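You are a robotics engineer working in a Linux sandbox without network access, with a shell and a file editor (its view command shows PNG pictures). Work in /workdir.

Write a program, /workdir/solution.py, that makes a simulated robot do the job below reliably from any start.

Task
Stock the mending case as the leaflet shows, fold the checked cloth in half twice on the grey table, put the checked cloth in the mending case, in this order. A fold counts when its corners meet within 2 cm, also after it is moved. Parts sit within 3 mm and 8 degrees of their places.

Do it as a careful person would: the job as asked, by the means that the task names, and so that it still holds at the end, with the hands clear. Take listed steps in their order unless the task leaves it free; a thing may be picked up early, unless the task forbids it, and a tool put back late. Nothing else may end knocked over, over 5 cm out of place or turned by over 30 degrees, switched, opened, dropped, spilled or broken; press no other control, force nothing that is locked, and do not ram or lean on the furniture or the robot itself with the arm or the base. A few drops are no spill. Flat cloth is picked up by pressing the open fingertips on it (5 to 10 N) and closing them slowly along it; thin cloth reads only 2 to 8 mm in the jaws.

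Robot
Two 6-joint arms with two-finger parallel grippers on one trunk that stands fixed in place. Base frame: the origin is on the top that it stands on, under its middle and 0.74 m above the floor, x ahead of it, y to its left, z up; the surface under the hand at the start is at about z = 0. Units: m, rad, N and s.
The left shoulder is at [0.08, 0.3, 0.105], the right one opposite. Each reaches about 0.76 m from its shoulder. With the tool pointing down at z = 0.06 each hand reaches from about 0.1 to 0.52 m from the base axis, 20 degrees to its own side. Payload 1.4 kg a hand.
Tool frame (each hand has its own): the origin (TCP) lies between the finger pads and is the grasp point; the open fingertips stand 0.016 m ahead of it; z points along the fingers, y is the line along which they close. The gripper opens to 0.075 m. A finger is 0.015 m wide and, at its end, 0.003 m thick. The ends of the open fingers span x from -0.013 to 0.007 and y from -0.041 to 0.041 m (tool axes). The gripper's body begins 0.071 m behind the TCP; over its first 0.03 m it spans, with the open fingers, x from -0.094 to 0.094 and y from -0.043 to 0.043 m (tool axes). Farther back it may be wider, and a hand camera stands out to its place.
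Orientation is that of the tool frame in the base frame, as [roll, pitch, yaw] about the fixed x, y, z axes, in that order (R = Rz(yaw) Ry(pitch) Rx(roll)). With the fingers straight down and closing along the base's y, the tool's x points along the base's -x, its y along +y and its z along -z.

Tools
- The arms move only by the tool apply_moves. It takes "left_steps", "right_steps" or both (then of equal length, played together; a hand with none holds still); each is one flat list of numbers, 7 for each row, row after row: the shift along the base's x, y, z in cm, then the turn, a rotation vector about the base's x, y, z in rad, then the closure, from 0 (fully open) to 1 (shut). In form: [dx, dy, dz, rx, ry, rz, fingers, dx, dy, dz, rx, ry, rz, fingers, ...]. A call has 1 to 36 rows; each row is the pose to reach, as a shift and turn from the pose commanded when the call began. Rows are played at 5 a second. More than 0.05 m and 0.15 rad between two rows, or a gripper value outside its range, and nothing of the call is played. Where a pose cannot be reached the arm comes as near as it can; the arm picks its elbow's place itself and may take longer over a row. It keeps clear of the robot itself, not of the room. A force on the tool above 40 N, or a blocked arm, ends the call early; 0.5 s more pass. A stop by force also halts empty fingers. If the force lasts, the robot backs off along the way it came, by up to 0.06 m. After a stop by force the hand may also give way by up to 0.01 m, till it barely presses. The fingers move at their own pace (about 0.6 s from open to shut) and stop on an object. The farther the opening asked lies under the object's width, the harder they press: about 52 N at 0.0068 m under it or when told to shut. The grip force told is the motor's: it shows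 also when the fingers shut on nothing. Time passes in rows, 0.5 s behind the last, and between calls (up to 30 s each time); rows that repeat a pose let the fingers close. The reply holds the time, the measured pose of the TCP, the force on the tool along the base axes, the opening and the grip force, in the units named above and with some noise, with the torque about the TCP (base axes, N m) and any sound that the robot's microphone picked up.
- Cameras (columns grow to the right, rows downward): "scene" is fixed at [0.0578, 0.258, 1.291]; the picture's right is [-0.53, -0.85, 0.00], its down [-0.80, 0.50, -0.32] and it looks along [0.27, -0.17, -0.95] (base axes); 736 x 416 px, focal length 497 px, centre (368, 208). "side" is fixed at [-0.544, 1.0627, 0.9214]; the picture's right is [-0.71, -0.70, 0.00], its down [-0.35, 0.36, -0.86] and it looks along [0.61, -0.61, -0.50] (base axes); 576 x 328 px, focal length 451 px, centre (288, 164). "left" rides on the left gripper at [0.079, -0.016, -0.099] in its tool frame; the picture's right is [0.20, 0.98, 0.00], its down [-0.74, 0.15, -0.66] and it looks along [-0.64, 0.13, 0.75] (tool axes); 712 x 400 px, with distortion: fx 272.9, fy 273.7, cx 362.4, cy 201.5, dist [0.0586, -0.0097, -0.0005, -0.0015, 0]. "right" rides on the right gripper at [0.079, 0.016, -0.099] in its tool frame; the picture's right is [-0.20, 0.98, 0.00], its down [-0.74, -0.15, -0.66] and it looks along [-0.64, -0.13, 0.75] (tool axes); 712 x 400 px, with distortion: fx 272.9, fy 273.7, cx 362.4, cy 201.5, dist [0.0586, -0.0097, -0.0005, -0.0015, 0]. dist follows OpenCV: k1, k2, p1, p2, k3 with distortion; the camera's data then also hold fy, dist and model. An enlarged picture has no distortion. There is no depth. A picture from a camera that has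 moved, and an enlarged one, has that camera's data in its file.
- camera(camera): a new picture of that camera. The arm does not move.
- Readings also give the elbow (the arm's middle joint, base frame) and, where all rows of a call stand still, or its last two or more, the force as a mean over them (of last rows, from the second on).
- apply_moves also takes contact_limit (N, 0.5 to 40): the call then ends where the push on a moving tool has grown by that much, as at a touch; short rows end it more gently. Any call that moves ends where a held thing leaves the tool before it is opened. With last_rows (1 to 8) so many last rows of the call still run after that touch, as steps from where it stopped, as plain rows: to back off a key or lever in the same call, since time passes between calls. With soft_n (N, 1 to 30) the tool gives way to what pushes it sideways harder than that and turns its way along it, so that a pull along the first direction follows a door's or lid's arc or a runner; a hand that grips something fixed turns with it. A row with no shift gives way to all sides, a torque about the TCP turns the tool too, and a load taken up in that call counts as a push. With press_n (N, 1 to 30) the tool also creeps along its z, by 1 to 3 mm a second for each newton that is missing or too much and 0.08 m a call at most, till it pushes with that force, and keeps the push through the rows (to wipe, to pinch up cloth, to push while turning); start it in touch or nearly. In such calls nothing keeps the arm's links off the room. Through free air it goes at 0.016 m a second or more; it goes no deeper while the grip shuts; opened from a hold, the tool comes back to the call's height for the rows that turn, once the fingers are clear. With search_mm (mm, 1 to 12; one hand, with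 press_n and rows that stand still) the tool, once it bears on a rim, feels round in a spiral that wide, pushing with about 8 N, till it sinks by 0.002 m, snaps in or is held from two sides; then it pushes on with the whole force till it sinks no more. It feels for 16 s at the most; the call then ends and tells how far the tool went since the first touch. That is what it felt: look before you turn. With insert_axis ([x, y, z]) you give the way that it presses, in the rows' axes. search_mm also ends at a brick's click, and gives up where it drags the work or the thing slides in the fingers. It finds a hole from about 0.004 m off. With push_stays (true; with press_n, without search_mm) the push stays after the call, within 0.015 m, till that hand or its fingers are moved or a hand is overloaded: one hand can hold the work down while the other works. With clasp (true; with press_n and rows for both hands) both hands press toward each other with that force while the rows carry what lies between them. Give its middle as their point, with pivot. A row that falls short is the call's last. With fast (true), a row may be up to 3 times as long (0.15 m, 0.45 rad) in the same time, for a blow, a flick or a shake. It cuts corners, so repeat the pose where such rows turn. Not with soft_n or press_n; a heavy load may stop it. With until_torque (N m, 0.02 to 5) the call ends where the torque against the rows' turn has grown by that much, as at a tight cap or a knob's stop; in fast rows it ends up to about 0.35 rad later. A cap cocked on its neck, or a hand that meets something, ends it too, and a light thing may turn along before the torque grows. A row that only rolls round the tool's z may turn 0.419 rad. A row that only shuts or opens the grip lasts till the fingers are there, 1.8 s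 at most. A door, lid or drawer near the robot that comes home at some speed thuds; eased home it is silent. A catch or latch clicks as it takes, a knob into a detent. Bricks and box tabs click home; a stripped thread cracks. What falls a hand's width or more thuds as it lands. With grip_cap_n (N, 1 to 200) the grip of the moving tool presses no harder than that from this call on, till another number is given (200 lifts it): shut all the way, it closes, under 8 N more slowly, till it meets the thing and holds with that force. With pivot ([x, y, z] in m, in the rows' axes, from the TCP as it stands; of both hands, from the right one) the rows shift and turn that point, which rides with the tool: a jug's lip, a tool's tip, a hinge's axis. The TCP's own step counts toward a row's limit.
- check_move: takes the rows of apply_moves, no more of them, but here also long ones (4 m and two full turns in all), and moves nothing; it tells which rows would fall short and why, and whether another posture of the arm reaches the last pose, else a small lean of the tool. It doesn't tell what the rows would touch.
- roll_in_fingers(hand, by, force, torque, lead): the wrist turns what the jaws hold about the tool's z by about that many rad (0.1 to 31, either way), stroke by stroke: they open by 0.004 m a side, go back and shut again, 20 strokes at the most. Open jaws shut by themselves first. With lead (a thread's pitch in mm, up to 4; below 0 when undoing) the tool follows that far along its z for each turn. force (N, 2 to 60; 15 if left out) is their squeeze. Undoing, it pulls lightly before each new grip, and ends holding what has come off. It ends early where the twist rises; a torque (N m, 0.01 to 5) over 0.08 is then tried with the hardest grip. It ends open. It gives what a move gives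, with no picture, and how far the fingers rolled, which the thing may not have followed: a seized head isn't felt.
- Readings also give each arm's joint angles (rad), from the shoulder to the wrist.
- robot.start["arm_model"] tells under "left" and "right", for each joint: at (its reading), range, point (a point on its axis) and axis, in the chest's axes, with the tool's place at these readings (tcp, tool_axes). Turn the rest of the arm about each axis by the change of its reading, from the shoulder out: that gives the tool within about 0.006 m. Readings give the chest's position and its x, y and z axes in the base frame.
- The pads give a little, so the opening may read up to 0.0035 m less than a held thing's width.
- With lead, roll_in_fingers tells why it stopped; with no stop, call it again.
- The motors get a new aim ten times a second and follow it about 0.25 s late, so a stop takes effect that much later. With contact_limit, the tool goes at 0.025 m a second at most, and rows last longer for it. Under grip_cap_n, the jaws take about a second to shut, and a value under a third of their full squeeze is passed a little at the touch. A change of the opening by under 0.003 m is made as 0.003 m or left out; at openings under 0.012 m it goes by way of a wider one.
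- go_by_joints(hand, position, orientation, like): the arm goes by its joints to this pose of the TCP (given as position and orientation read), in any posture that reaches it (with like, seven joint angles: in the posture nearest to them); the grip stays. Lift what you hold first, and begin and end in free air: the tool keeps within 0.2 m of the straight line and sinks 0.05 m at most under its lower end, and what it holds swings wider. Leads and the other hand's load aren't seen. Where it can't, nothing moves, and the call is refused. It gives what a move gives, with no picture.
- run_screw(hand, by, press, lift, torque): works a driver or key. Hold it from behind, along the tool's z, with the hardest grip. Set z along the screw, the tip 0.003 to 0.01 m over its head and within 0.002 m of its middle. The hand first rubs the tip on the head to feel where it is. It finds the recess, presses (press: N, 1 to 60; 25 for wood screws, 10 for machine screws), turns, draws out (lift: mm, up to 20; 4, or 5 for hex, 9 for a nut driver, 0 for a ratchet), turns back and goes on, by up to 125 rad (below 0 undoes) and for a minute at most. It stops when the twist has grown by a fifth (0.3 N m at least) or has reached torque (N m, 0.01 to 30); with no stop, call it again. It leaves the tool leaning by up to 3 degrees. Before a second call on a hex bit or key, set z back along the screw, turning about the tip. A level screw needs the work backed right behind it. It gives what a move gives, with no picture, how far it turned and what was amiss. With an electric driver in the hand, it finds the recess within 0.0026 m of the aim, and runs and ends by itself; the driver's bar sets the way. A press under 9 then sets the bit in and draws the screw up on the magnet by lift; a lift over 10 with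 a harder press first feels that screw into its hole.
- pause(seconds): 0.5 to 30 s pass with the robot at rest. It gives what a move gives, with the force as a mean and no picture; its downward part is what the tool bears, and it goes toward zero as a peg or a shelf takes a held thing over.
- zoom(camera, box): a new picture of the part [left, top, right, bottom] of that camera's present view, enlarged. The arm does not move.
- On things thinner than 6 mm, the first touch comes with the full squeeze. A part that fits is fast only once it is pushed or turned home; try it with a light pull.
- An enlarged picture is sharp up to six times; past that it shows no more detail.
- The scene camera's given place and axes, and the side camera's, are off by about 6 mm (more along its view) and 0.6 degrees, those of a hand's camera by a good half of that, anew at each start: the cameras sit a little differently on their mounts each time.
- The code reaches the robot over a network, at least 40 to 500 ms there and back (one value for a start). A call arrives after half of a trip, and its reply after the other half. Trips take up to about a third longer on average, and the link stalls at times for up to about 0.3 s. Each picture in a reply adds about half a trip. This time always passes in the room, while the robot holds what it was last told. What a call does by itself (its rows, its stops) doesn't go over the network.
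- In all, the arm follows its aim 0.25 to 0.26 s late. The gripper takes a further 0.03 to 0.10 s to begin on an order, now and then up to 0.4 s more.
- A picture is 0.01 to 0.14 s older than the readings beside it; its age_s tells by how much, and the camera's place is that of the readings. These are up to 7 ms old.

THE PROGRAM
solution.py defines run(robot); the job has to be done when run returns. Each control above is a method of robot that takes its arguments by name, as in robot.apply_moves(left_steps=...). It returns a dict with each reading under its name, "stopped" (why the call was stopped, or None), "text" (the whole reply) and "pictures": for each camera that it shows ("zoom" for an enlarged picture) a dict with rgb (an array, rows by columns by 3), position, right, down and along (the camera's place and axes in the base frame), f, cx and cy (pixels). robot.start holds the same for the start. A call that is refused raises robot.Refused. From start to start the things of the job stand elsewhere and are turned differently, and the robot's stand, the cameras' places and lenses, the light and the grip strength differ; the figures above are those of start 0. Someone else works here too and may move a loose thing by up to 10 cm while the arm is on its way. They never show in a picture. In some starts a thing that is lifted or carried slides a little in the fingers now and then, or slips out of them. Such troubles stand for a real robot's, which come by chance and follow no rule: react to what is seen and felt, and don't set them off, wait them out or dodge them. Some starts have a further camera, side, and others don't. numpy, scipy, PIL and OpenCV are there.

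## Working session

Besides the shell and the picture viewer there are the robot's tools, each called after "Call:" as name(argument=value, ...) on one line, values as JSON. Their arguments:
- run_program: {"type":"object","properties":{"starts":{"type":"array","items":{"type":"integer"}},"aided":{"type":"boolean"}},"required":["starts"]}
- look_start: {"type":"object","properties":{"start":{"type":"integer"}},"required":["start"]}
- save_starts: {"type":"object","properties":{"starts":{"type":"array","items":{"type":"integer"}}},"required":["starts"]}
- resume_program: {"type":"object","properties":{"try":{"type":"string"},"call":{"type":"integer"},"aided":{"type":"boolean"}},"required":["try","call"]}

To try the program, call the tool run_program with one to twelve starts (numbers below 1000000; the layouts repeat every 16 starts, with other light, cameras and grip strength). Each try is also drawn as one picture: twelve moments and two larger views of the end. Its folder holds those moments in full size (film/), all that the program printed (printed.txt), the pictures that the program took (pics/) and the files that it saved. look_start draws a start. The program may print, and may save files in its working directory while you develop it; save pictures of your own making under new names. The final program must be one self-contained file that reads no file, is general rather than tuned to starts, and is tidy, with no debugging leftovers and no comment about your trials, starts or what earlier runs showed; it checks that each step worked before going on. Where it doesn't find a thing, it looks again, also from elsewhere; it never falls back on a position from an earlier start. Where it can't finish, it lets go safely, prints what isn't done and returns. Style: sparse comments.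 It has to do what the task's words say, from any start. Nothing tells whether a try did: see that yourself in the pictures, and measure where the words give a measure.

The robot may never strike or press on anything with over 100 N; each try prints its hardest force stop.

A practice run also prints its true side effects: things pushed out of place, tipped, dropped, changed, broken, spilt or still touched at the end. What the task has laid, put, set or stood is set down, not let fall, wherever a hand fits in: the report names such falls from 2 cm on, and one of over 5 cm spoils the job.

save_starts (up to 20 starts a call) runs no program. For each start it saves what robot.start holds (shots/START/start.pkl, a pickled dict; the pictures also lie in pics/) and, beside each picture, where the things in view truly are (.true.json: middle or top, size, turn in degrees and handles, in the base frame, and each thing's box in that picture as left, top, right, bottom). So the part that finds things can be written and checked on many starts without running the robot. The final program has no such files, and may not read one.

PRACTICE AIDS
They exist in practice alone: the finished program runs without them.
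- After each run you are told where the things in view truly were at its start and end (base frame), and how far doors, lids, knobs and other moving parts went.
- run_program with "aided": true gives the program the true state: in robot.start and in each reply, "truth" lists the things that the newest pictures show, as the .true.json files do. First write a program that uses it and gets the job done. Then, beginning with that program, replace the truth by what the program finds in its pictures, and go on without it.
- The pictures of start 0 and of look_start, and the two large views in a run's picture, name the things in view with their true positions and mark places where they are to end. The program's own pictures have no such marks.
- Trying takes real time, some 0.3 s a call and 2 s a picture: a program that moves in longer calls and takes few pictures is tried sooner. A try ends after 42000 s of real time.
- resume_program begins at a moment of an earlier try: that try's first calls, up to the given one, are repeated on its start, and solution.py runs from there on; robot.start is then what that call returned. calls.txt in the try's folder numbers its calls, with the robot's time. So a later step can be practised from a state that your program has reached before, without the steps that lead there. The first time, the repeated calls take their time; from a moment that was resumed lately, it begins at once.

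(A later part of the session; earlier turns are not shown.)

```bash
cd /workdir && ./cs 072 | grep -Ev "^held|^aim|^. make|now wide"
```

```text
== 0
GAP 2.9 2.2
now down 442,362,1 435,32,1 419,29,12 417,356,10 | 419,341,8 419,43,12
now open 443,363,1 435,32,1 431,29,4 436,356,6 | 422,341,27 422,40,34
now flat 443,363,1 436,32,1 442,30,2 447,355,2 | 427,342,3 427,40,6
sheet 0.91 03:3,-8 z1,1 12:6,-3 z1,2 | max 8 0.016 0.54
GAP 8.6 3.6
now down 282,76,11 261,75,1 263,64,2 287,83,12 | 266,191,13 277,97,14
now open 252,72,21 243,75,1 243,64,1 245,84,23 | 248,190,32 258,91,34
now open 251,72,14 257,76,1 258,65,1 243,76,16 | 265,190,38 271,96,28
now open 268,64,13 274,74,1 276,63,1 259,71,15 | 270,190,36 280,84,28
sheet 0.88 @266,66 3:-9,7,2 2:8,-1,-12 1:6,10,-12 | max 23 0.036 0.27
shut | @363,201 3:12,10,5 2:1,-2,-11 1:12,-3,-11 | max 22 0.034 0.26
GAP 7.9 [15.3 3.6 0.5]
way | @344,-68 3:18,20,8 2:8,9,-11 1:20,12,-11 | max 28 0.042 0.26
way | @340,-52 3:15,28,-2 2:5,18,-21 1:18,20,-21 | max 34 0.046 0.24
GAP 2.9
sheet 0.89 @341,-51 3:16,27,-1 2:5,17,-20 1:18,20,-20 | max 33 0.036 0.27
== 2
GAP 2.8 2.2
now down 433,248,1 441,-85,1 430,-85,9 414,243,11 | 414,230,8 431,-67,10
now open 433,248,1 442,-85,1 451,-83,2 427,243,6 | 419,230,27 434,-69,27
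now flat 432,248,1 442,-85,1 460,-81,1 429,243,2 | 422,231,2 437,-68,5
sheet 0.92 03:2,-5 z1,3 12:16,3 z1,1 | max 16 0.015 0.55
right None
CRASH Trouble('a of the cloth is not where it should be') [('run', 2139), ('fold', 2007), ('make', 1852), ('take_up', 1764), ('pinch', 1778), ('see_co
== 9
GAP 2.7 2.7
now down 434,265,1 443,-68,1 428,-66,14 415,260,11 | 413,248,8 428,-53,13
now open 434,265,1 443,-68,1 457,-63,2 433,261,3 | 419,248,28 431,-54,27
now flat 434,265,1 443,-68,1 458,-63,2 440,262,1 | 424,248,5 436,-52,8
sheet 0.92 03:5,-3 z1,1 12:15,5 z1,2 | max 15 0.016 0.55
right None
CRASH Trouble('a of the cloth is not where it should be') [('run', 2139), ('fold', 2007), ('make', 1852), ('take_up', 1764), ('pinch', 1778), ('see_co
== 29
GAP 2.6 2.7
now down 435,295,1 442,-38,1 431,-39,9 416,289,12 | 420,278,7 430,-22,10
now open 435,295,1 443,-38,1 454,-36,2 435,289,3 | 423,278,27 434,-23,29
now flat 435,295,1 442,-38,1 463,-35,1 444,290,1 | 428,278,3 439,-23,6
sheet 0.92 03:9,-5 z1,1 12:18,3 z1,1 | max 18 0.016 0.54
GAP 3.5 3.4
now down 278,4,18 261,5,1 265,-15,1 291,-0,21 | 270,118,14 278,23,18
now open 256,1,9 257,6,1 263,-15,1 247,-13,17 | 251,121,32 256,15,33
now open 242,4,10 271,2,1 280,-16,1 252,-10,8 | 263,121,31 270,19,31
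now open 252,-2,9 278,3,1 293,-15,1 258,-11,6 | 267,122,31 278,4,31
sheet 0.86 @268,-16 3:6,-9,-3 2:41,-13,-8 1:26,5,-8 | max 43 0.028 0.28
shut | @312,56 3:-10,-2,-2 2:-27,-31,-8 1:-5,-25,-8 | max 41 0.03 0.27
GAP 9.9 [16.3 0.8 1.5]
way | @312,-211 3:-10,2,-3 2:-25,-22,-15 1:-3,-19,-15 | max 36 0.042 0.26
way | @309,-187 3:-10,0,-7 2:-23,-12,-23 1:0,-9,-23 | max 34 0.041 0.25
GAP 9.2
sheet 0.91 @309,-185 3:-9,0,-9 2:-21,-8,-25 1:1,-5,-25 | max 33 0.042 0.26
== 45
GAP 2.7 2.7
now down 435,283,1 441,-50,1 429,-50,10 416,277,11 | 417,266,9 427,-34,10
now open 435,283,1 442,-50,1 451,-48,2 434,278,3 | 420,267,27 431,-34,30
now flat 435,283,1 442,-51,1 461,-47,1 440,278,1 | 425,267,4 436,-35,3
sheet 0.91 03:5,-5 z1,1 12:16,2 z1,1 | max 16 0.015 0.55
GAP 3.5 8.8
now down 326,6,7 260,-8,1 265,-26,1 273,-16,31 | 273,104,17 276,6,12
now open 267,-16,21 245,-7,1 250,-27,1 242,-25,12 | 251,107,33 259,3,35
now open 267,-21,14 259,-7,1 263,-27,1 255,-28,6 | 265,106,35 274,6,31
now open 270,-20,13 271,-8,1 278,-27,1 269,-29,4 | 270,106,33 280,-7,30
sheet 0.92 @279,-14 3:-1,-9,-9 2:8,-7,-12 1:1,12,-12 | max 21 0.021 0.28
shut | @316,54 3:-6,5,-9 2:-6,-5,-12 1:15,-2,-12 | max 22 0.021 0.28
GAP 7.0 [16.8 0.4 0.4]
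way | @308,-213 3:-3,7,-7 2:0,1,-13 1:20,3,-13 | max 24 0.037 0.26
way | @306,-194 3:-4,6,-7 2:-1,0,-12 1:19,2,-12 | max 23 0.034 0.25
GAP 3.4
sheet 0.94 @306,-188 3:-2,8,-8 2:0,2,-13 1:20,4,-13 | max 24 0.026 0.28
== 61
GAP 2.7 2.7
now down 436,290,1 439,-43,1 427,-42,10 417,284,9 | 417,272,8 427,-27,10
now open 436,290,1 439,-43,1 449,-40,2 431,284,6 | 421,273,28 430,-28,33
now flat 437,290,1 439,-43,1 458,-39,1 439,285,2 | 427,274,7 435,-28,5
sheet 0.93 03:2,-5 z1,2 12:17,3 z1,1 | max 17 0.015 0.54
GAP 3.6 6.9
now down 288,-15,14 263,-5,1 266,-22,1 290,-14,21 | 272,99,16 279,13,14
now open 260,-20,21 248,-8,1 252,-25,1 246,-27,17 | 254,101,32 261,7,33
now open 261,-23,13 262,-7,1 266,-24,1 254,-28,11 | 269,100,34 277,9,31
now open 273,-23,12 275,-6,1 279,-24,1 267,-27,10 | 274,101,33 285,-3,30
sheet 0.91 @280,-25 3:-6,-4,-2 2:6,-1,-11 1:2,17,-11 | max 24 0.019 0.28
shut | @320,50 3:1,12,-2 2:4,2,-11 1:22,3,-11 | max 24 0.03 0.27
GAP 6.9 [17. -1. 0.9]
way | @306,-210 3:11,22,-1 2:16,17,-10 1:35,18,-10 | max 40 0.04 0.27
way | @303,-187 3:12,18,2 2:17,16,-10 1:36,17,-10 | max 41 0.034 0.25
GAP 5.1
sheet 0.91 @304,-186 3:11,17,4 2:17,16,-10 1:35,17,-10 | max 40 0.029 0.27
```

```bash
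cd /workdir && cat > /tmp/e.py <<'EOF'
from ed import *
between('7_cloth.py','    def aim_at_other_end(self, toward):','    def within_reach(','')
sub('7_cloth.py','''    LAYERS, INSETS, SPLAYS = 1, (.021, .021), (.15, .15)
''','''    LAYERS, INSETS, SPLAYS = 1, (.021, .021), (.15, .15)

    def aim_at_other_end(self):
        """Take the corners of the lying end as the goal, as far as the spacing of the held ones allows."""
        (left, right), spacing = self.arms, self.spacing()
        self.see_corners(self.arms, 1, .05)
        dev_held(self.arms); dev_now(self.rig, 'aimed')  #D
        self.corners[right] = self.corners[right] + T['skew'] * self.onward
        across = unit(self.corners[right] - self.corners[left])
        middle = (self.corners[left] + self.corners[right]) / 2 - T['along'] * across
        self.onward = np.cross(across, Z)
        self.corners = {left: middle - spacing / 2 * across, right: middle + spacing / 2 * across}
        self.within_reach(.75)
''')
import re
s=open('src/7_cloth.py').read().replace('self.aim_at_other_end(1)','self.aim_at_other_end()').replace('short=.017, along=-.002','short=.019, skew=.011, along=-.001')
open('src/7_cloth.py','w').write(s)
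EOF
cat ed.py; PYTHONPATH=. python3 /tmp/e.py; grep -n "def within_reach" src/7_cloth.py; cat > x/c14.py <<'EOF'

def run(robot):
  try:
    f,rig=resume(robot); T.update(now=1)
    fold=FirstFold(rig,f.sheet); fold.within_reach(.75); f.sheet=fold.make(f.beside); f.survey(); save_state(f,rig,'fold1')
    f.fold(SecondFold); save_state(f,rig,'fold2')
    f.arrange(flat(apply(f.tray,.275*X)),X,-Y,.025); save_state(f,rig,'slid'); f.stow(); f.survey()
  except Exception as e: dev('CRASH',repr(e),[(x.name,x.lineno) for x in traceback.extract_tb(e.__traceback__)])
EOF
python3 wv.py "072_start[29]" 2 712 "who=='see_corners' and cam=='right' and k>95"; python3 rb.py "072_start*" ready1 x/c14.py
```

```text
def sub(f,a,b,n=1):
    p='/workdir/src/'+f; s=open(p).read(); assert s.count(a)>=1,(f,a[:60]); assert n==0 or s.count(a)==n,(f,a[:60],s.count(a)); open(p,'w').write(s.replace(a,b))
def between(f,a,b,new):
    """replace from a up to (not including) b; b=None: to the end"""
    p='/workdir/src/'+f; s=open(p).read(); assert s.count(a)==1,(f,a,s.count(a)); i=s.index(a); j=len(s) if b is None else s.index(b,i+1); open(p,'w').write(s[:i]+new+s[j:])
144:    def within_reach(self, most_splay):
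2130 lines
072_start0:ready1:28 072_start2:ready1:22 072_start29:ready1:22 072_start45:ready1:26 072_start61:ready1:25 072_start9:ready1:22Traceback (most recent call last):
  File "/workdir/wv.py", line 15, in <module>
    mont(ims,'v/a.png',int(sys.argv[2]),int(sys.argv[3])); print(len(ims))
    ~~~~^^^^^^^^^^^^^^^^^^^^^^^^^^^^^^^^^^^^^^^^^^^^^^^^^
  File "/workdir/mont.py", line 13, in mont
    cv2.imwrite(out,np.vstack([np.hstack(ims[i:i+cols]) for i in range(0,len(ims),cols)]))
                    ~~~~~~~~~^^^^^^^^^^^^^^^^^^^^^^^^^^^^^^^^^^^^^^^^^^^^^^^^^^^^^^^^^^^^
    return _nx.concatenate(arrs, 0, dtype=dtype, casting=casting)
           ~~~~~~~~~~~~~~~^^^^^^^^^^^^^^^^^^^^^^^^^^^^^^^^^^^^^^^
ValueError: need at least one array to concatenate
```

View /workdir/v/a.png

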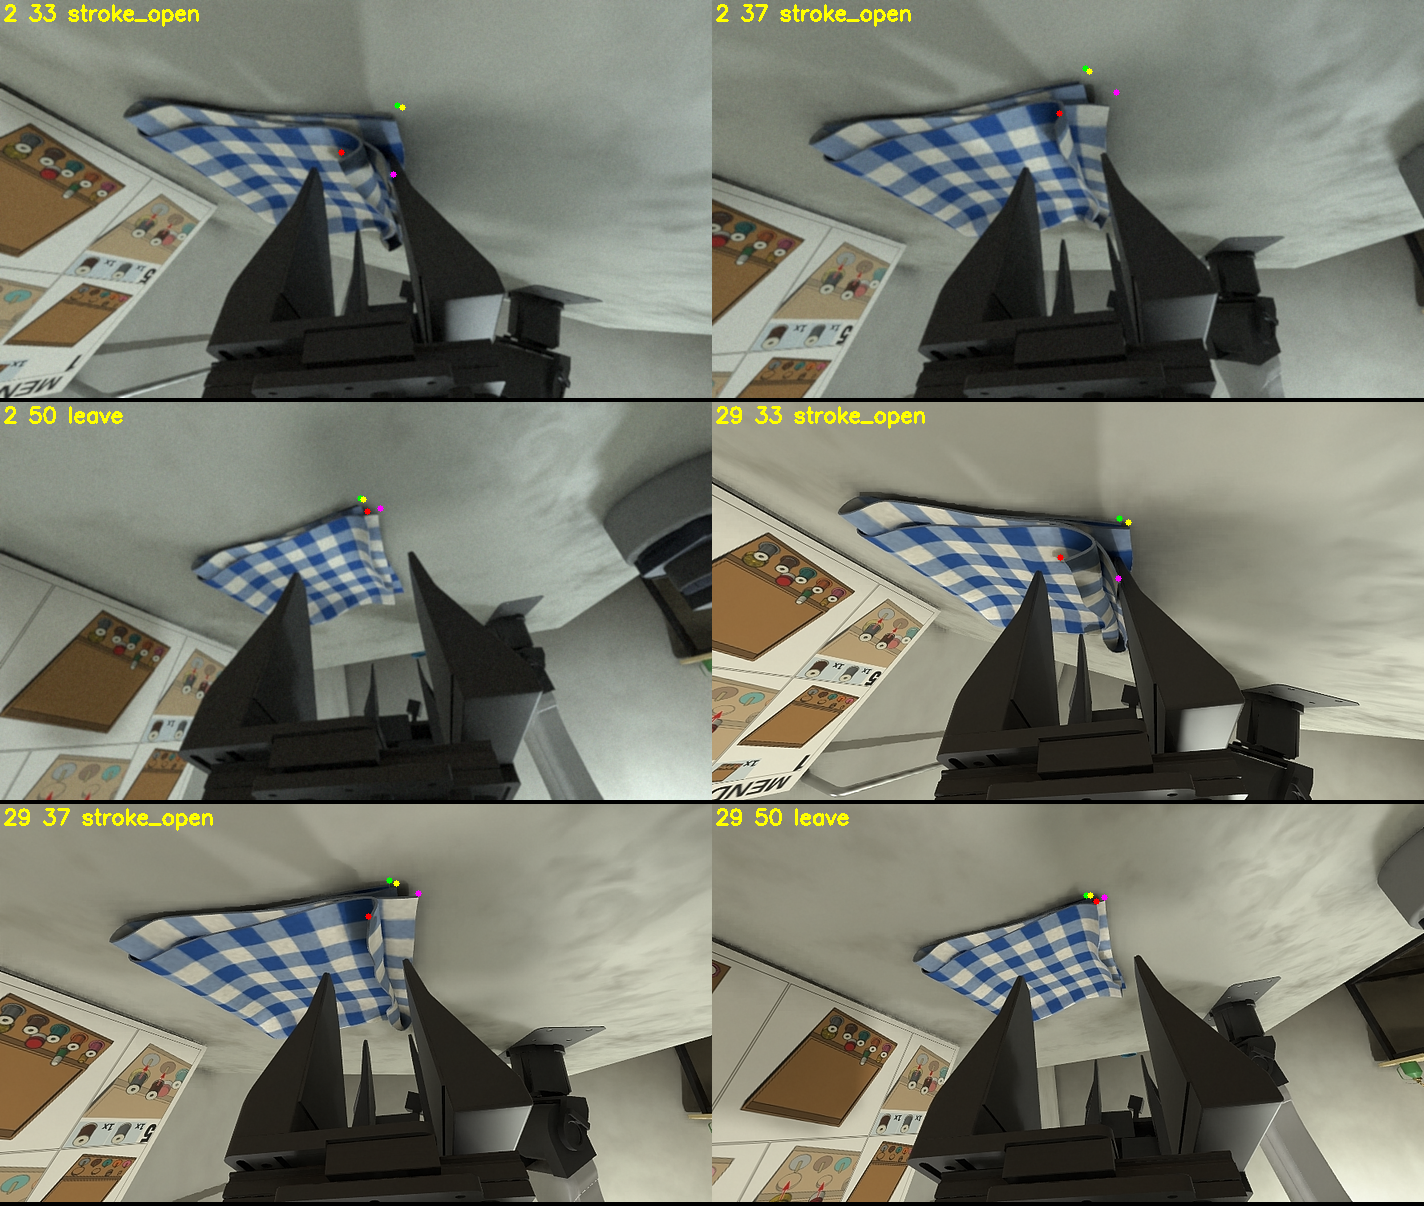

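```bash
cd /workdir && cat wv.py; ./lg 072_start2 | tail -8; sed -n '/def dev_corner/,/^def /p' src/dev_hooks.py; cat devlib.py | head -40
```

```text
"""wv.py RUNGLOB cols width expr [crop]: montage of views with true cloth corners; expr over who, cam, k, n"""
from devlib import *
ims=[]
for d in sorted(glob.glob(f'/workdir/runs/{sys.argv[1]}'),key=lambda d:int(d.split('start')[1])):
    cnt={}; tcase=truecase(int(d.split('start')[1]))
    for m in runviews(d.split('/')[-1]):
        who=[w for w in m['who'] if not w.startswith('<')][-1]; cam=m['camera']; k=cnt[who]=cnt.get(who,-1)+1; n=m['n']
        if eval(sys.argv[4]):
            im=cv2.imread(m['file']); h,w=im.shape[:2]
            for c in m['truth']:
                if 'own_corners' in c and m['case'] is not None:
                    for uv,col in zip(load(m).project(apply(m['case']@inverse(tcase),c['own_corners'])),((0,0,255),(0,255,0),(0,255,255),(255,0,255))): dots(im,uv,col,3)
            if sys.argv[5:] and cam!='scene': im=im[:int(h*.7),int(w*.15):int(w*.85)].copy()
            cv2.putText(im,f"{d.split('start')[1]} {n} {who}",(3,20),0,.7,(0,255,255),2); ims.append(im)
mont(ims,'v/a.png',int(sys.argv[2]),int(sys.argv[3])); print(len(ims))
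78 125s STATE fold1
89 149s slide [0.28 0.0028 0. ] -1.6258 left right [0.33 0.19 0.4 0.03] [0.34 -0.05 0.16 0.03] expect sheet [280. 3.] -1.57 [179. 338.] 0.92
94 158s cloth sheet [287. -4.] 0.10 [343. 180.] 0.91 | 03:-6,-2 z1,2 12:4,-16 z1,1 | max 16 0.014 0.54
94 158s splays 0.6 0.55
94 158s STATE ready2
105 175s corner l pinch
106 175s corner right None
106 175s CRASH Trouble('a corner of the cloth is not where it should be') [('run', 2139), ('fold', 2007), ('make', 1852), ('take_up', 1764), ('pinch', 1778), ('see_corners', 1726)]
def dev_corner(arm, corner):
    C = true_corners(arm.rig)
    if corner is None: dev('corner', arm.side, None)
    elif C is not None:
        e = (C - corner) * 1000; dev('corner', arm.side[0], traceback.extract_stack()[-3].name, *[f'{i}:{x[0]:.0f},{x[1]:.0f},{x[2]:.0f}' for i, x in enumerate(e) if norm(x) < 45])
def dev_held(arms):
import glob,pickle,json,sys,time
from mont import mont
def dev(*a,level=1,**k):
    if level<=VERB: print(*[np.round(x,4) if isinstance(x,(np.ndarray,float,np.floating)) else x for x in a])
VERB=1
for f in sorted(glob.glob('/workdir/src/[0-9]*.py')): exec(compile(open(f).read(),f,'exec'))
np.set_printoptions(precision=4,suppress=True,linewidth=200)
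def picframe(p): return pose(p['position'],Rotation.from_matrix(np.array([p['right'],p['down'],p['along']]).T).as_matrix())
def shot(i,name='scene'):
    p=pickle.load(open(f'/workdir/shots/{i}/start.pkl','rb'))['pictures'][name]; rgb=p['rgb']
    if 'dist' in p:
        K=np.array([[p['f'],0,p['cx']-.5],[0,p['fy'],p['cy']-.5],[0,0,1]]); K2=K.copy(); K2[1,1]=p['f']; rgb=cv2.undistort(rgb,K,p['dist'],None,K2)
    return View(rgb,p['f'],(p['cx'],p['cy']),picframe(p),tint(grey_of(rgb))-TABLE_TINT)
def truth(i):
    T={}
    for j in range(i%16,36,16):
      for f in glob.glob(f'/workdir/shots/{j}/pics/*.true.json'):
        for t in json.load(open(f))['things']: T[(t['name'],tuple(t.get('centre',t.get('top'))))]=t
    return list(T.values())
def bgr(v): return np.ascontiguousarray(v.rgb[...,::-1].astype(np.uint8))
def dots(im,uv,col=(0,255,0),r=0):
    for u,v in uv.reshape(-1,2):
        if 0<=u<im.shape[1]-1 and 0<=v<im.shape[0]-1: cv2.circle(im,(int(round(u)),int(round(v))),r,col,-1)
    return im
def truecase(i):
    tr=[t for t in truth(i) if t['name']=='mending case' and 'top' in t][0]['top']; return pose([tr[0]-.18,tr[1],0])
def trueparts(i):
    T=[t for t in json.load(open(f'/workdir/v/parts.json'))[str(i%16)].items()]
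    return {k:np.array(v+[0.]) for k,v in T}
def fingers_in_camera(gap,mount=CAMERA):
    return [apply(inverse(mount),[[x,s*(gap/2+t),z] for x,z in FINGER for t in (0,finger_thickness(z))]) for s in (1,-1)]
def picview(f,cast=None,gap=.075):
    p=json.load(open(f[:-4]+'.json')); rgb=cv2.imread(f)[...,::-1]
    if 'dist' in p:
        K=np.array([[p['f'],0,p['cx']-.5],[0,p['fy'],p['cy']-.5],[0,0,1]]); K2=K.copy(); K2[1,1]=p['f']; rgb=cv2.undistort(rgb,K,np.array(p['dist']),None,K2)
    return View(rgb,p['f'],(p['cx'],p['cy']),picframe(p),tint(grey_of(rgb))-TABLE_TINT if cast is None else cast,fingers_in_camera(gap) if gap is not None else ())

def runviews(run):
    """views of a run: list of dicts with .view loaded lazily"""
    d=glob.glob(f'/workdir/runs/{run}')[0]; out=[]
```

```bash
cd /workdir && python3 wv.py "072_start[029]" 3 520 "cam=='right' and 'SecondFold' not in who and 'pinch' in m['who'] and n>95"
```

```text
3
```

View /workdir/v/a.png

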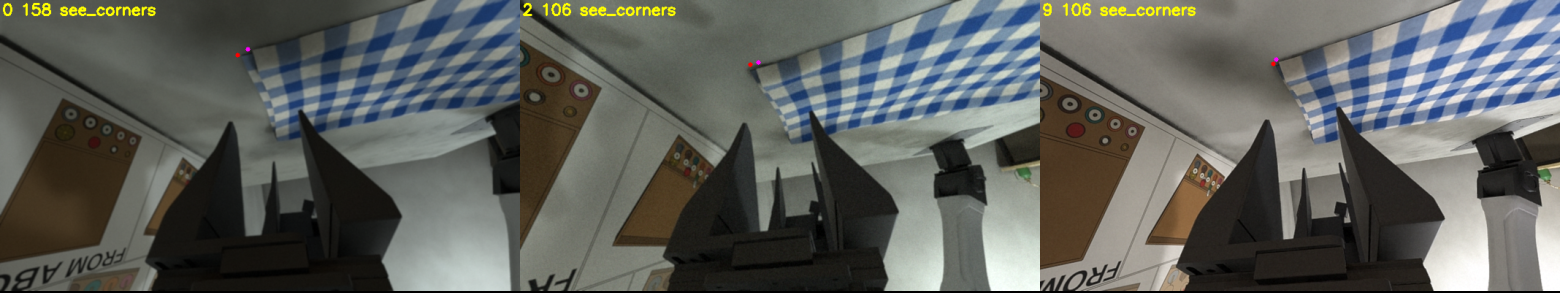

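```bash
cd /workdir && sed -n 40,60p devlib.py; grep -n "blueness" -A12 src/2_vision.py | head -40; cat > /tmp/t.py <<'EOF'
from devlib import *
for r in ('072_start2','072_start9'):
    V=runviews(r); a,b=V[-1],V[-3]; print(a['camera'],b['camera'])
    C=[c for c in a['truth'] if 'own_corners' in c][0]; tc=truecase(int(r.split('start')[1])); C=apply(a['case']@inverse(tc),C['own_corners'])
    views=[load(a),load(b)]; g=flat(C[0])
    steps=np.arange(-.05,.07,.002); ev=cloth_evidence(views,g+grid(steps,steps)@np.array([-X,Y])).reshape(len(steps),-1)
    for row in ev[::3]: print(''.join('#' if e>0 else '.' if e<0 else ' ' for e in row[::1]))
    print(find_corner(views,g,-X,Y), g)
EOF
PYTHONPATH=. python3 /tmp/t.py
```

```text
    d=glob.glob(f'/workdir/runs/{run}')[0]; out=[]
    with open(d+'/views.pkl','rb') as f:
        while True:
            try: out.append(pickle.load(f))
            except EOFError: break
    fs=sorted(glob.glob(d+'/pics/*_zoom.png'),key=lambda f:int(f.split('/')[-1].split('_')[0]))
    if len(fs)!=len(out): print('pictures',len(fs),'views',len(out))
    for m,f in zip(out[::-1],fs[::-1]): m['file']=f
    return out
def load(m): return View(cv2.imread(m['file'])[...,::-1],m['focal'],m['centre'],m['frame'],m['cast'],m['screens'])
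def state(f):
    import io
    class U(pickle.Unpickler):
        def persistent_load(self, name): return globals()[name]
    return U(open('/workdir/runs/'+f,'rb')).load()
100:    def blueness(self):
101-        red, blue = self.tints
102-        return np.clip((blue - red - .06) / .1, 0, 1) * (blue > .03) * (self.soft.mean(2) > .15 * self.level)
103-
104-    def colour(self, name):
105-        if name not in self.maps:
106-            red, blue, red_room, blue_room, dark, bright = COLOURS[name]
107-            light = np.log(self.soft.mean(2) / self.level + .01)
108-            off = (((self.tints[0] - red) / red_room) ** 2 + ((self.tints[1] - blue) / blue_room) ** 2
109-                   + ((light - np.clip(light, np.log(dark), np.log(bright))) / .25) ** 2)
110-            self.maps[name] = (1 / (1 + off ** 3)).astype(np.float32)
111-        return self.maps[name]
112-Traceback (most recent call last):
  File "/tmp/t.py", line 1, in <module>
    from devlib import *
  File "/workdir/devlib.py", line 2, in <module>
    from mont import mont
  File "/workdir/mont.py", line 1, in <module>
    import sys,cv2,numpy as np,os
ModuleNotFoundError: No module named 'cv2'
```

```bash
cd /workdir && cp /tmp/t.py t.py && python3 t.py | awk 'NR<=2 || NR>8 && NR<18 || NR>21 && NR<24|| NR>28'
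```

```text
right scene
............................................................
............................................................
 ...........................................................
 ...........................................................
  .....................................####.......###.......
   ....................................####........#########
   .......................################........#########.
    .....................#################################..
    .....................###################################
     ...............................###...##################
[ 0.4671 -0.055   0.    ] [ 0.4648 -0.0607  0.    ]
right scene
............................................................
 ...........................................................
 ...........................................................
  ..........................................................
   ........................#.#####..........................
   .................................####.....#####..........
    ................................###.........########....
     ..................################........#########....
     .................#################################.....
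      ...............#######################################
 ...  ..........................############################
...    .........................#####.......################
.       ............##.........#####........########........
        ...........#######################.#########........
         .........####################################.....#
[ 0.4614 -0.0373  0.    ] [ 0.461 -0.037  0.   ]
```

```bash
cd /workdir && sed -n 1,99p src/2_vision.py; cat > t.py <<'EOF'
from devlib import *
ims=[]
for r in ('072_start2','072_start9'):
    V=runviews(r); v=load(V[-1]); red,blue=v.tints
    ims+=[cv2.applyColorMap(np.clip((blue-red+.1)/.5*255,0,255).astype(np.uint8),cv2.COLORMAP_JET)[:240,250:], np.repeat((v.blueness*255).astype(np.uint8)[:240,250:,None],3,2)]
mont(ims,'v/a.png',2,460)
EOF
python3 t.py
```

```text
# ---------------------------------------------------------------- pictures

TABLE_TINT = np.array([-.015, -.07])
# log(R/G) and log(B/G) in neutral light, their tolerances, and brightness against the table
COLOURS = {
    'wood': (.26, -.43, .13, .2, .3, 2.5),
    'pink disc': (.6, .16, .2, .16, .3, 2.5),
    'orange disc': (.58, -.7, .16, .28, .3, 2.5),
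    'teal disc': (-.65, -.06, .35, .14, .2, 2),
    'brown disc': (.38, -.28, .12, .2, .15, .7),
    'grey disc': (-.02, -.02, .12, .12, .25, 1.3),
    'pink': (.58, .16, .36, .18, .15, 1.8),
    'orange': (.6, -.66, .24, .42, .15, 1.8),
    'teal': (-.62, -.02, .45, .15, .1, 1.5),
    'brown': (.24, -.19, .2, .19, .1, .75),
    'grey': (-.05, .01, .08, .09, .2, .85),
    'red': (1.25, -.15, .6, .28, .1, 2),
    'yellow': (.13, -1.25, .09, .75, .3, 2.5),
    'gold': (.26, -1.25, .1, .6, .15, 1.6),
    'green': (-.72, -.53, .4, .28, .1, 1.5),
    'white': (0, -.06, .13, .17, .9, 5),
    'clear': (0, -.05, .15, .15, .55, 5),
}


def blur(image, sigma):
    return cv2.GaussianBlur(image, (0, 0), sigma)


def lookup(image, pixels):
    spots = pixels.reshape(-1, 2).astype(np.float32)
    padded = np.vstack([spots, np.zeros((1024 - len(spots) % 1024, 2), np.float32)])
    values = cv2.remap(image, padded.reshape(-1, 1024, 2), None, cv2.INTER_LINEAR,
                       borderMode=cv2.BORDER_REPLICATE)
    return values.reshape(len(padded), -1)[:len(spots)].reshape(pixels.shape[:-1] + image.shape[2:])


def tint(rgb):
    return np.log((rgb[..., ::2] + 3) / (rgb[..., 1:2] + 3))


def grey_of(rgb):
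    """The colour of the unsaturated surroundings in a picture."""
    pixels = rgb[::4, ::4].reshape(-1, 3).astype(np.float32)
    dull = pixels[(norm(tint(pixels) - TABLE_TINT) < .27) & (pixels.mean(1) > .8 * pixels.mean())]
    return np.median(dull if len(dull) > 200 else pixels, 0)


class View:
    """A picture without distortion, and where it was taken from."""

    def __init__(self, rgb, focal, centre, frame, cast, screens=()):
        self.rgb, self.focal, self.centre = rgb.astype(np.float32), focal, np.array(centre)
        self.frame, self.cast, self.screens = frame, cast, screens
        self.size = np.array(rgb.shape[1::-1])
        self.soft = blur(self.rgb, .8)
        self.level = grey_of(self.rgb).mean()
        self.maps = {}
        hidden = np.zeros(rgb.shape[:2], np.uint8)
        for corners in screens:
            hull = cv2.convexHull(self.project(corners, np.eye(4)).round().astype(np.int32))
            cv2.fillConvexPoly(hidden, hull, 1)
        self.free = 1 - cv2.dilate(hidden, np.ones((5, 5))).astype(np.float32)
        self.free[:3] = self.free[-3:] = self.free[:, :3] = self.free[:, -3:] = 0

    @property
    def eye(self):
        return place(self.frame)

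    def project(self, points, frame=None):
        frame = self.frame if frame is None else frame
        local = (points - place(frame)) @ frame[:3, :3]
        return self.centre - .5 + self.focal * local[..., :2] / np.maximum(local[..., 2:], .005)

    def ground(self, pixels, height):
        slopes = (pixels + .5 - self.centre) / self.focal
        rays = slopes @ self.frame[:3, :2].T + self.frame[:3, 2]
        return self.eye + rays * (height - self.eye[2]) / np.minimum(rays[..., 2:], -1e-3)

    def shows(self, pixels):
        return lookup(self.free, pixels) > .5

    def scale(self, points):
        """Pixels per metre."""
        return self.focal / np.maximum((points - self.eye) @ self.frame[:3, 2], .03)

    def reduced(self, factor):
        if factor > .8:
            return self
        rgb = cv2.resize(self.rgb, None, fx=factor, fy=factor, interpolation=cv2.INTER_AREA)
        return View(rgb, self.focal * factor, self.centre * factor, self.frame, self.cast, self.screens)

    @cached_property
    def tints(self):
        return np.moveaxis(tint(self.soft) - self.cast, 2, 0).astype(np.float32)

    @cached_property
```

View /workdir/v/a.png

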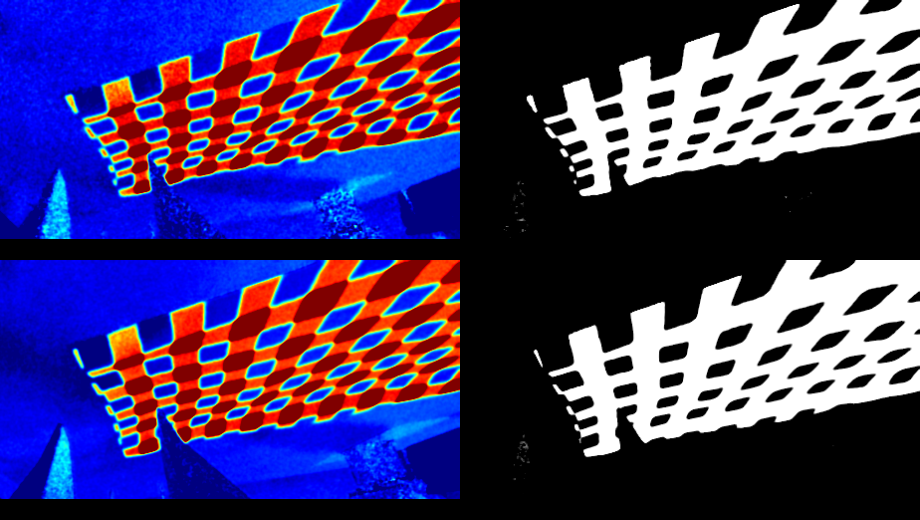

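```bash
cd /workdir && cat > t.py <<'EOF'
from devlib import *
for r in ('072_start2','072_start9'):
    V=runviews(r); a,b=V[-1],V[-3]; f=state(r+'/state_ready2.pkl')
    f=f[0] if isinstance(f,(tuple,list)) else f
    fold=SecondFold(f.rig,f.sheet); arm=f.rig.right
    views=[load(a),load(b)]; guess=fold.corners[arm]; along,across=fold.onward,fold.inward(arm); reach=.03
    print(guess,along)
    for outside, inside, step, turns in ((reach + .02, reach + .04, .002, span(.24, .06)), (.02, .06, .0007, span(.15, .025))):
        steps = np.arange(-outside, inside, step)
        fits = []
        for turn in turns:
            axes = np.array([along, across]) @ rot(turn * Z).T
            evidence = cloth_evidence(views, guess + grid(steps, steps) @ axes).reshape(len(steps), -1) * step ** 2
            sums = evidence[::-1, ::-1].cumsum(0).cumsum(1)[::-1, ::-1]
            offset = steps[[*np.unravel_index(sums.argmax(), sums.shape)]] - step / 2
            fits.append((sums.max() - evidence.clip(0).sum(), (evidence > 0).sum() * step ** 2, offset, axes))
        _, area, offset, (along, across) = max(fits, key=lambda fit: fit[0]); print(area,offset,along)
        guess = guess + offset @ [along, across]
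EOF
python3 t.py
```

```text
[ 0.4657 -0.0779  0.    ] [-0.9955 -0.095   0.    ]
0.002144 [0.015 0.019] [-0.988  -0.1546  0.    ]
0.0028645399999999996 [-0.0204  0.0034] [-0.9676 -0.2524  0.    ]
[ 0.4617 -0.0578  0.    ] [-0.9969 -0.0783  0.    ]
0.002196 [0.017 0.017] [-0.9904 -0.138   0.    ]
0.00291256 [-0.019   0.0013] [-0.9823 -0.1873  0.    ]
```

```bash
cd /workdir && sed -i 's/(.02, .06, .0007, span(.15, .025))/(.032, .06, .0008, span(.15, .025))/' src/7_cloth.py && python3 rb.py "072_start*" ready1 x/c14.py
```

```text
2130 lines
072_start0:ready1:28 072_start2:ready1:22 072_start29:ready1:22 072_start45:ready1:26 072_start61:ready1:25 072_start9:ready1:22
```

Call:
resume_program(try="072_start2", call=22, aided=true)

```text
start 2: the program ran to its end; ended at 134 s after 66 calls; force stops 0; side effects: pressing cloth is still touched; picture: runs/073_start2/film.png
truly, at the start (base frame, m): cotton spool middle [0.306, -0.59, 0.017], turned 42.0 degrees; cotton spool middle [0.118, -0.582, 0.017], turned -128.0 degrees; cotton spool middle [0.396, -0.587, 0.017], turned -150.0 degrees; cotton spool middle [-0.015, -0.398, 0.017], turned 23.0 degrees; cotton spool middle [0.114, -0.524, 0.017], turned 66.0 degrees; pin pot middle [0.403, -0.642, 0.013], turned 72.0 degrees; thimble middle [0.24, -0.616, 0.011], turned 137.0 degrees; needle tube middle [0.537, -0.478, 0.031], turned -17.0 degrees; tape measure middle [0.127, -0.659, 0.008], turned 171.0 degrees; checked cloth middle [0.277, -0.04, 0.001], its own corners [[0.059, 0.07, 0.002], [0.166, -0.246, 0.001], [0.483, -0.146, 0.001], [0.377, 0.17, 0.001]], 100% lying open; grey table top [0.298, -0.17, 0.0], turned -90.0 degrees; mending case top [0.391, -0.392, 0.005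], turned -90.0 degrees; mending case middle [0.348, -0.392, 0.017], turned -90.0 degrees; mending kit leaflet middle [0.613, -0.023, 0.143], turned -88.0 degrees
truly, at the end (base frame, m): cotton spool middle [0.306, -0.59, 0.017], turned 42.0 degrees; cotton spool middle [0.118, -0.582, 0.017], turned -128.0 degrees; cotton spool middle [0.396, -0.587, 0.017], turned -150.0 degrees; cotton spool middle [-0.015, -0.398, 0.017], turned 23.0 degrees; cotton spool middle [0.114, -0.524, 0.017], turned 66.0 degrees; pin pot middle [0.403, -0.642, 0.013], turned 72.0 degrees; thimble middle [0.24, -0.616, 0.011], turned 137.0 degrees; needle tube middle [0.537, -0.478, 0.031], turned -17.0 degrees; tape measure middle [0.127, -0.659, 0.008], turned 171.0 degrees; checked cloth middle [0.446, -0.273, 0.028], its own corners [[0.336, -0.068, 0.001], [0.573, -0.253, 0.008], [0.416, -0.403, 0.122], [0.548, -0.211, 0.017]], 47% lying open; grey table top [0.298, -0.17, 0.0], turned -90.0 degrees; mending case top [0.391, -0.392, 0.005], turned -90.0 degrees; mending case middle [0.348, -0.392, 0.017], turned -90.0 degrees; mending kit leaflet middle [0.613, -0.023, 0.143], turned -88.0 degrees
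```

Call:
resume_program(try="072_start29", call=22, aided=true)

```text
start 29: the program ran to its end; ended at 183 s after 81 calls; force stops 0; side effects: pressing cloth is still touched; picture: runs/074_start29/film.png
truly, at the start (base frame, m): cotton spool middle [0.056, -0.473, 0.017], turned -27.0 degrees; cotton spool middle [0.288, -0.62, 0.017], turned 107.0 degrees; cotton spool middle [0.468, -0.498, 0.017], turned 150.0 degrees; cotton spool middle [0.14, -0.47, 0.017], turned 128.0 degrees; cotton spool middle [0.198, -0.545, 0.017], turned -156.0 degrees; pin pot middle [0.396, -0.567, 0.013], turned 113.0 degrees; thimble middle [0.585, -0.343, 0.011], turned 150.0 degrees; needle tube middle [0.487, -0.581, 0.031], turned -117.0 degrees; tape measure middle [0.256, -0.475, 0.008], turned 70.0 degrees; checked cloth middle [0.334, 0.066, 0.001], its own corners [[0.168, 0.244, 0.002], [0.159, -0.089, 0.001], [0.491, -0.105, 0.001], [0.5, 0.229, 0.001]], 100% lying open; grey table top [0.298, -0.07, 0.0], turned -90.0 degrees; mending case top [0.391, -0.292, 0.005], turned -90.0 degrees; mending kit leaflet middle [0.613, 0.055, 0.143], turned -87.0 degrees
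truly, at the end (base frame, m): cotton spool middle [0.056, -0.473, 0.017], turned -27.0 degrees; cotton spool middle [0.288, -0.62, 0.017], turned 107.0 degrees; cotton spool middle [0.468, -0.498, 0.017], turned 150.0 degrees; cotton spool middle [0.14, -0.47, 0.017], turned 128.0 degrees; cotton spool middle [0.198, -0.545, 0.017], turned -156.0 degrees; pin pot middle [0.396, -0.567, 0.013], turned 113.0 degrees; thimble middle [0.585, -0.343, 0.011], turned 150.0 degrees; needle tube middle [0.487, -0.581, 0.031], turned -117.0 degrees; tape measure middle [0.256, -0.475, 0.008], turned 70.0 degrees; checked cloth middle [0.439, -0.28, 0.043], its own corners [[0.509, -0.089, 0.001], [0.323, -0.312, 0.007], [0.34, -0.311, 0.194], [0.493, -0.273, 0.006]], 32% lying open; grey table top [0.298, -0.07, 0.0], turned -90.0 degrees; mending case top [0.391, -0.292, 0.005], turned -90.0 degrees; mending case middle [0.348, -0.292, 0.017], turned -90.0 degrees
```

Call:
resume_program(try="072_start45", call=26, aided=true)

```text
start 45: the program ran to its end; ended at 240 s after 107 calls; force stops 0; side effects: pressing cloth is still touched; picture: runs/075_start45/film.png
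truly, at the start (base frame, m): cotton spool middle [0.056, -0.473, 0.017], turned -27.0 degrees; cotton spool middle [0.288, -0.62, 0.017], turned 107.0 degrees; cotton spool middle [0.468, -0.498, 0.017], turned 150.0 degrees; cotton spool middle [0.14, -0.47, 0.017], turned 128.0 degrees; cotton spool middle [0.198, -0.545, 0.017], turned -156.0 degrees; pin pot middle [0.396, -0.567, 0.013], turned 113.0 degrees; thimble middle [0.585, -0.343, 0.011], turned 150.0 degrees; needle tube middle [0.487, -0.581, 0.031], turned -117.0 degrees; tape measure middle [0.256, -0.475, 0.008], turned 70.0 degrees; checked cloth middle [0.334, 0.066, 0.001], its own corners [[0.168, 0.244, 0.002], [0.159, -0.089, 0.001], [0.491, -0.105, 0.001], [0.5, 0.229, 0.001]], 100% lying open; grey table top [0.298, -0.07, 0.0], turned -90.0 degrees; mending case top [0.391, -0.292, 0.005], turned -90.0 degrees; mending kit leaflet middle [0.613, 0.055, 0.143], turned -87.0 degrees
truly, at the end (base frame, m): cotton spool middle [0.056, -0.473, 0.017], turned -27.0 degrees; cotton spool middle [0.288, -0.62, 0.017], turned 107.0 degrees; cotton spool middle [0.468, -0.498, 0.017], turned 150.0 degrees; pin pot middle [0.396, -0.567, 0.013], turned 113.0 degrees; thimble middle [0.585, -0.343, 0.011], turned 150.0 degrees; needle tube middle [0.487, -0.581, 0.031], turned -117.0 degrees; tape measure middle [0.256, -0.475, 0.008], turned 70.0 degrees; checked cloth middle [0.42, -0.329, 0.022], its own corners [[0.289, -0.219, 0.006], [0.381, -0.271, 0.006], [0.397, -0.387, 0.111], [0.517, -0.25, 0.021]], 38% lying open; grey table top [0.298, -0.07, 0.0], turned -90.0 degrees; mending case top [0.391, -0.292, 0.005], turned -90.0 degrees; mending case middle [0.348, -0.292, 0.017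], turned -90.0 degrees
```

```bash
cd /workdir && cat > lc <<'EOF'
#!/bin/bash
# lc N: compact cloth logs of the last N runs
./ln $1 | grep -Ev "^held l|^aim|^corner l|now aimed|now hang|now trail|now wide|now pressed|^slide|STATE|splays|TIGHT|^beside|^tip|^laid|see_corners|aim_at|check" | awk '/^way/{w++; if(w%7!=5 && w%7!=6) next} /^sheet/{if(p==1) next; p=1} !/^sheet/{p=0} {print}' | sed 's/^sheet .*\] \([01]\.[0-9]*\) |/sheet \1/; s/ 0\.0[0-9]* 0\.[0-9]*$//' | cut -c1-150
EOF
chmod +x lc; ./lc 3
```

```text
== 073_start2
corner r pinch 2:-4,0,1
now shut 143,200,2 159,-134,1 460,-124,2 439,202,3 | 439,191,-2 461,-106,2
GAP 2.5 2.8
now down 431,249,1 442,-84,1 415,-81,8 410,245,11 | 409,233,7 417,-64,10
now open 431,249,1 442,-84,2 428,-79,21 425,245,6 | 415,233,27 420,-66,27
now flat 430,249,1 450,-84,1 421,-76,5 432,246,2 | 417,233,3 424,-65,13
sheet 0.52 336,-68,1 573,-253,8 416,-403,122 548,-211,17 | max 49 0.132 0.47
CRASH Trouble('there is no room to slide the cloth') [('run', 2128), ('fold', 2001), ('arrange', 1993), ('slide', 1977)]
== 074_start29
corner r pinch 2:0,2,1
now shut 161,262,2 157,-72,1 459,-79,1 457,248,2 | 459,236,-4 459,-64,1
GAP 2.6 2.7
now down 435,295,1 446,-38,1 417,-37,9 415,290,13 | 418,279,8 417,-20,10
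now open 435,295,1 446,-38,2 432,-34,22 433,290,4 | 419,279,27 420,-22,29
now flat 434,295,1 450,-37,1 425,-31,4 441,291,1 | 426,279,4 425,-20,13
sheet 0.59 358,29,1 537,-189,1 409,-276,132 547,-99,1 | max 90 0.144 0.37
CRASH Trouble('there is no room to slide the cloth') [('run', 2128), ('fold', 2001), ('arrange', 1993), ('slide', 1977)]
== 075_start45
corner r pinch 2:0,2,1
now shut 155,248,2 155,-86,1 456,-91,1 453,236,2 | 453,224,-2 456,-77,-1
GAP 2.7 2.7
now down 441,281,1 440,-53,1 411,-49,11 420,276,11 | 420,265,9 410,-35,10
now open 441,281,1 440,-53,2 427,-48,21 433,276,5 | 422,266,26 414,-36,29
now flat 440,281,1 447,-52,1 419,-46,4 436,277,3 | 427,265,3 418,-36,13
sheet 0.55 412,-24,1 521,-209,1 475,-332,93 563,-179,1 | max 51 0.106 0.39
CRASH Trouble('there is no room to slide the cloth') [('run', 2128), ('fold', 2001), ('arrange', 1993), ('slide', 1977)]
```

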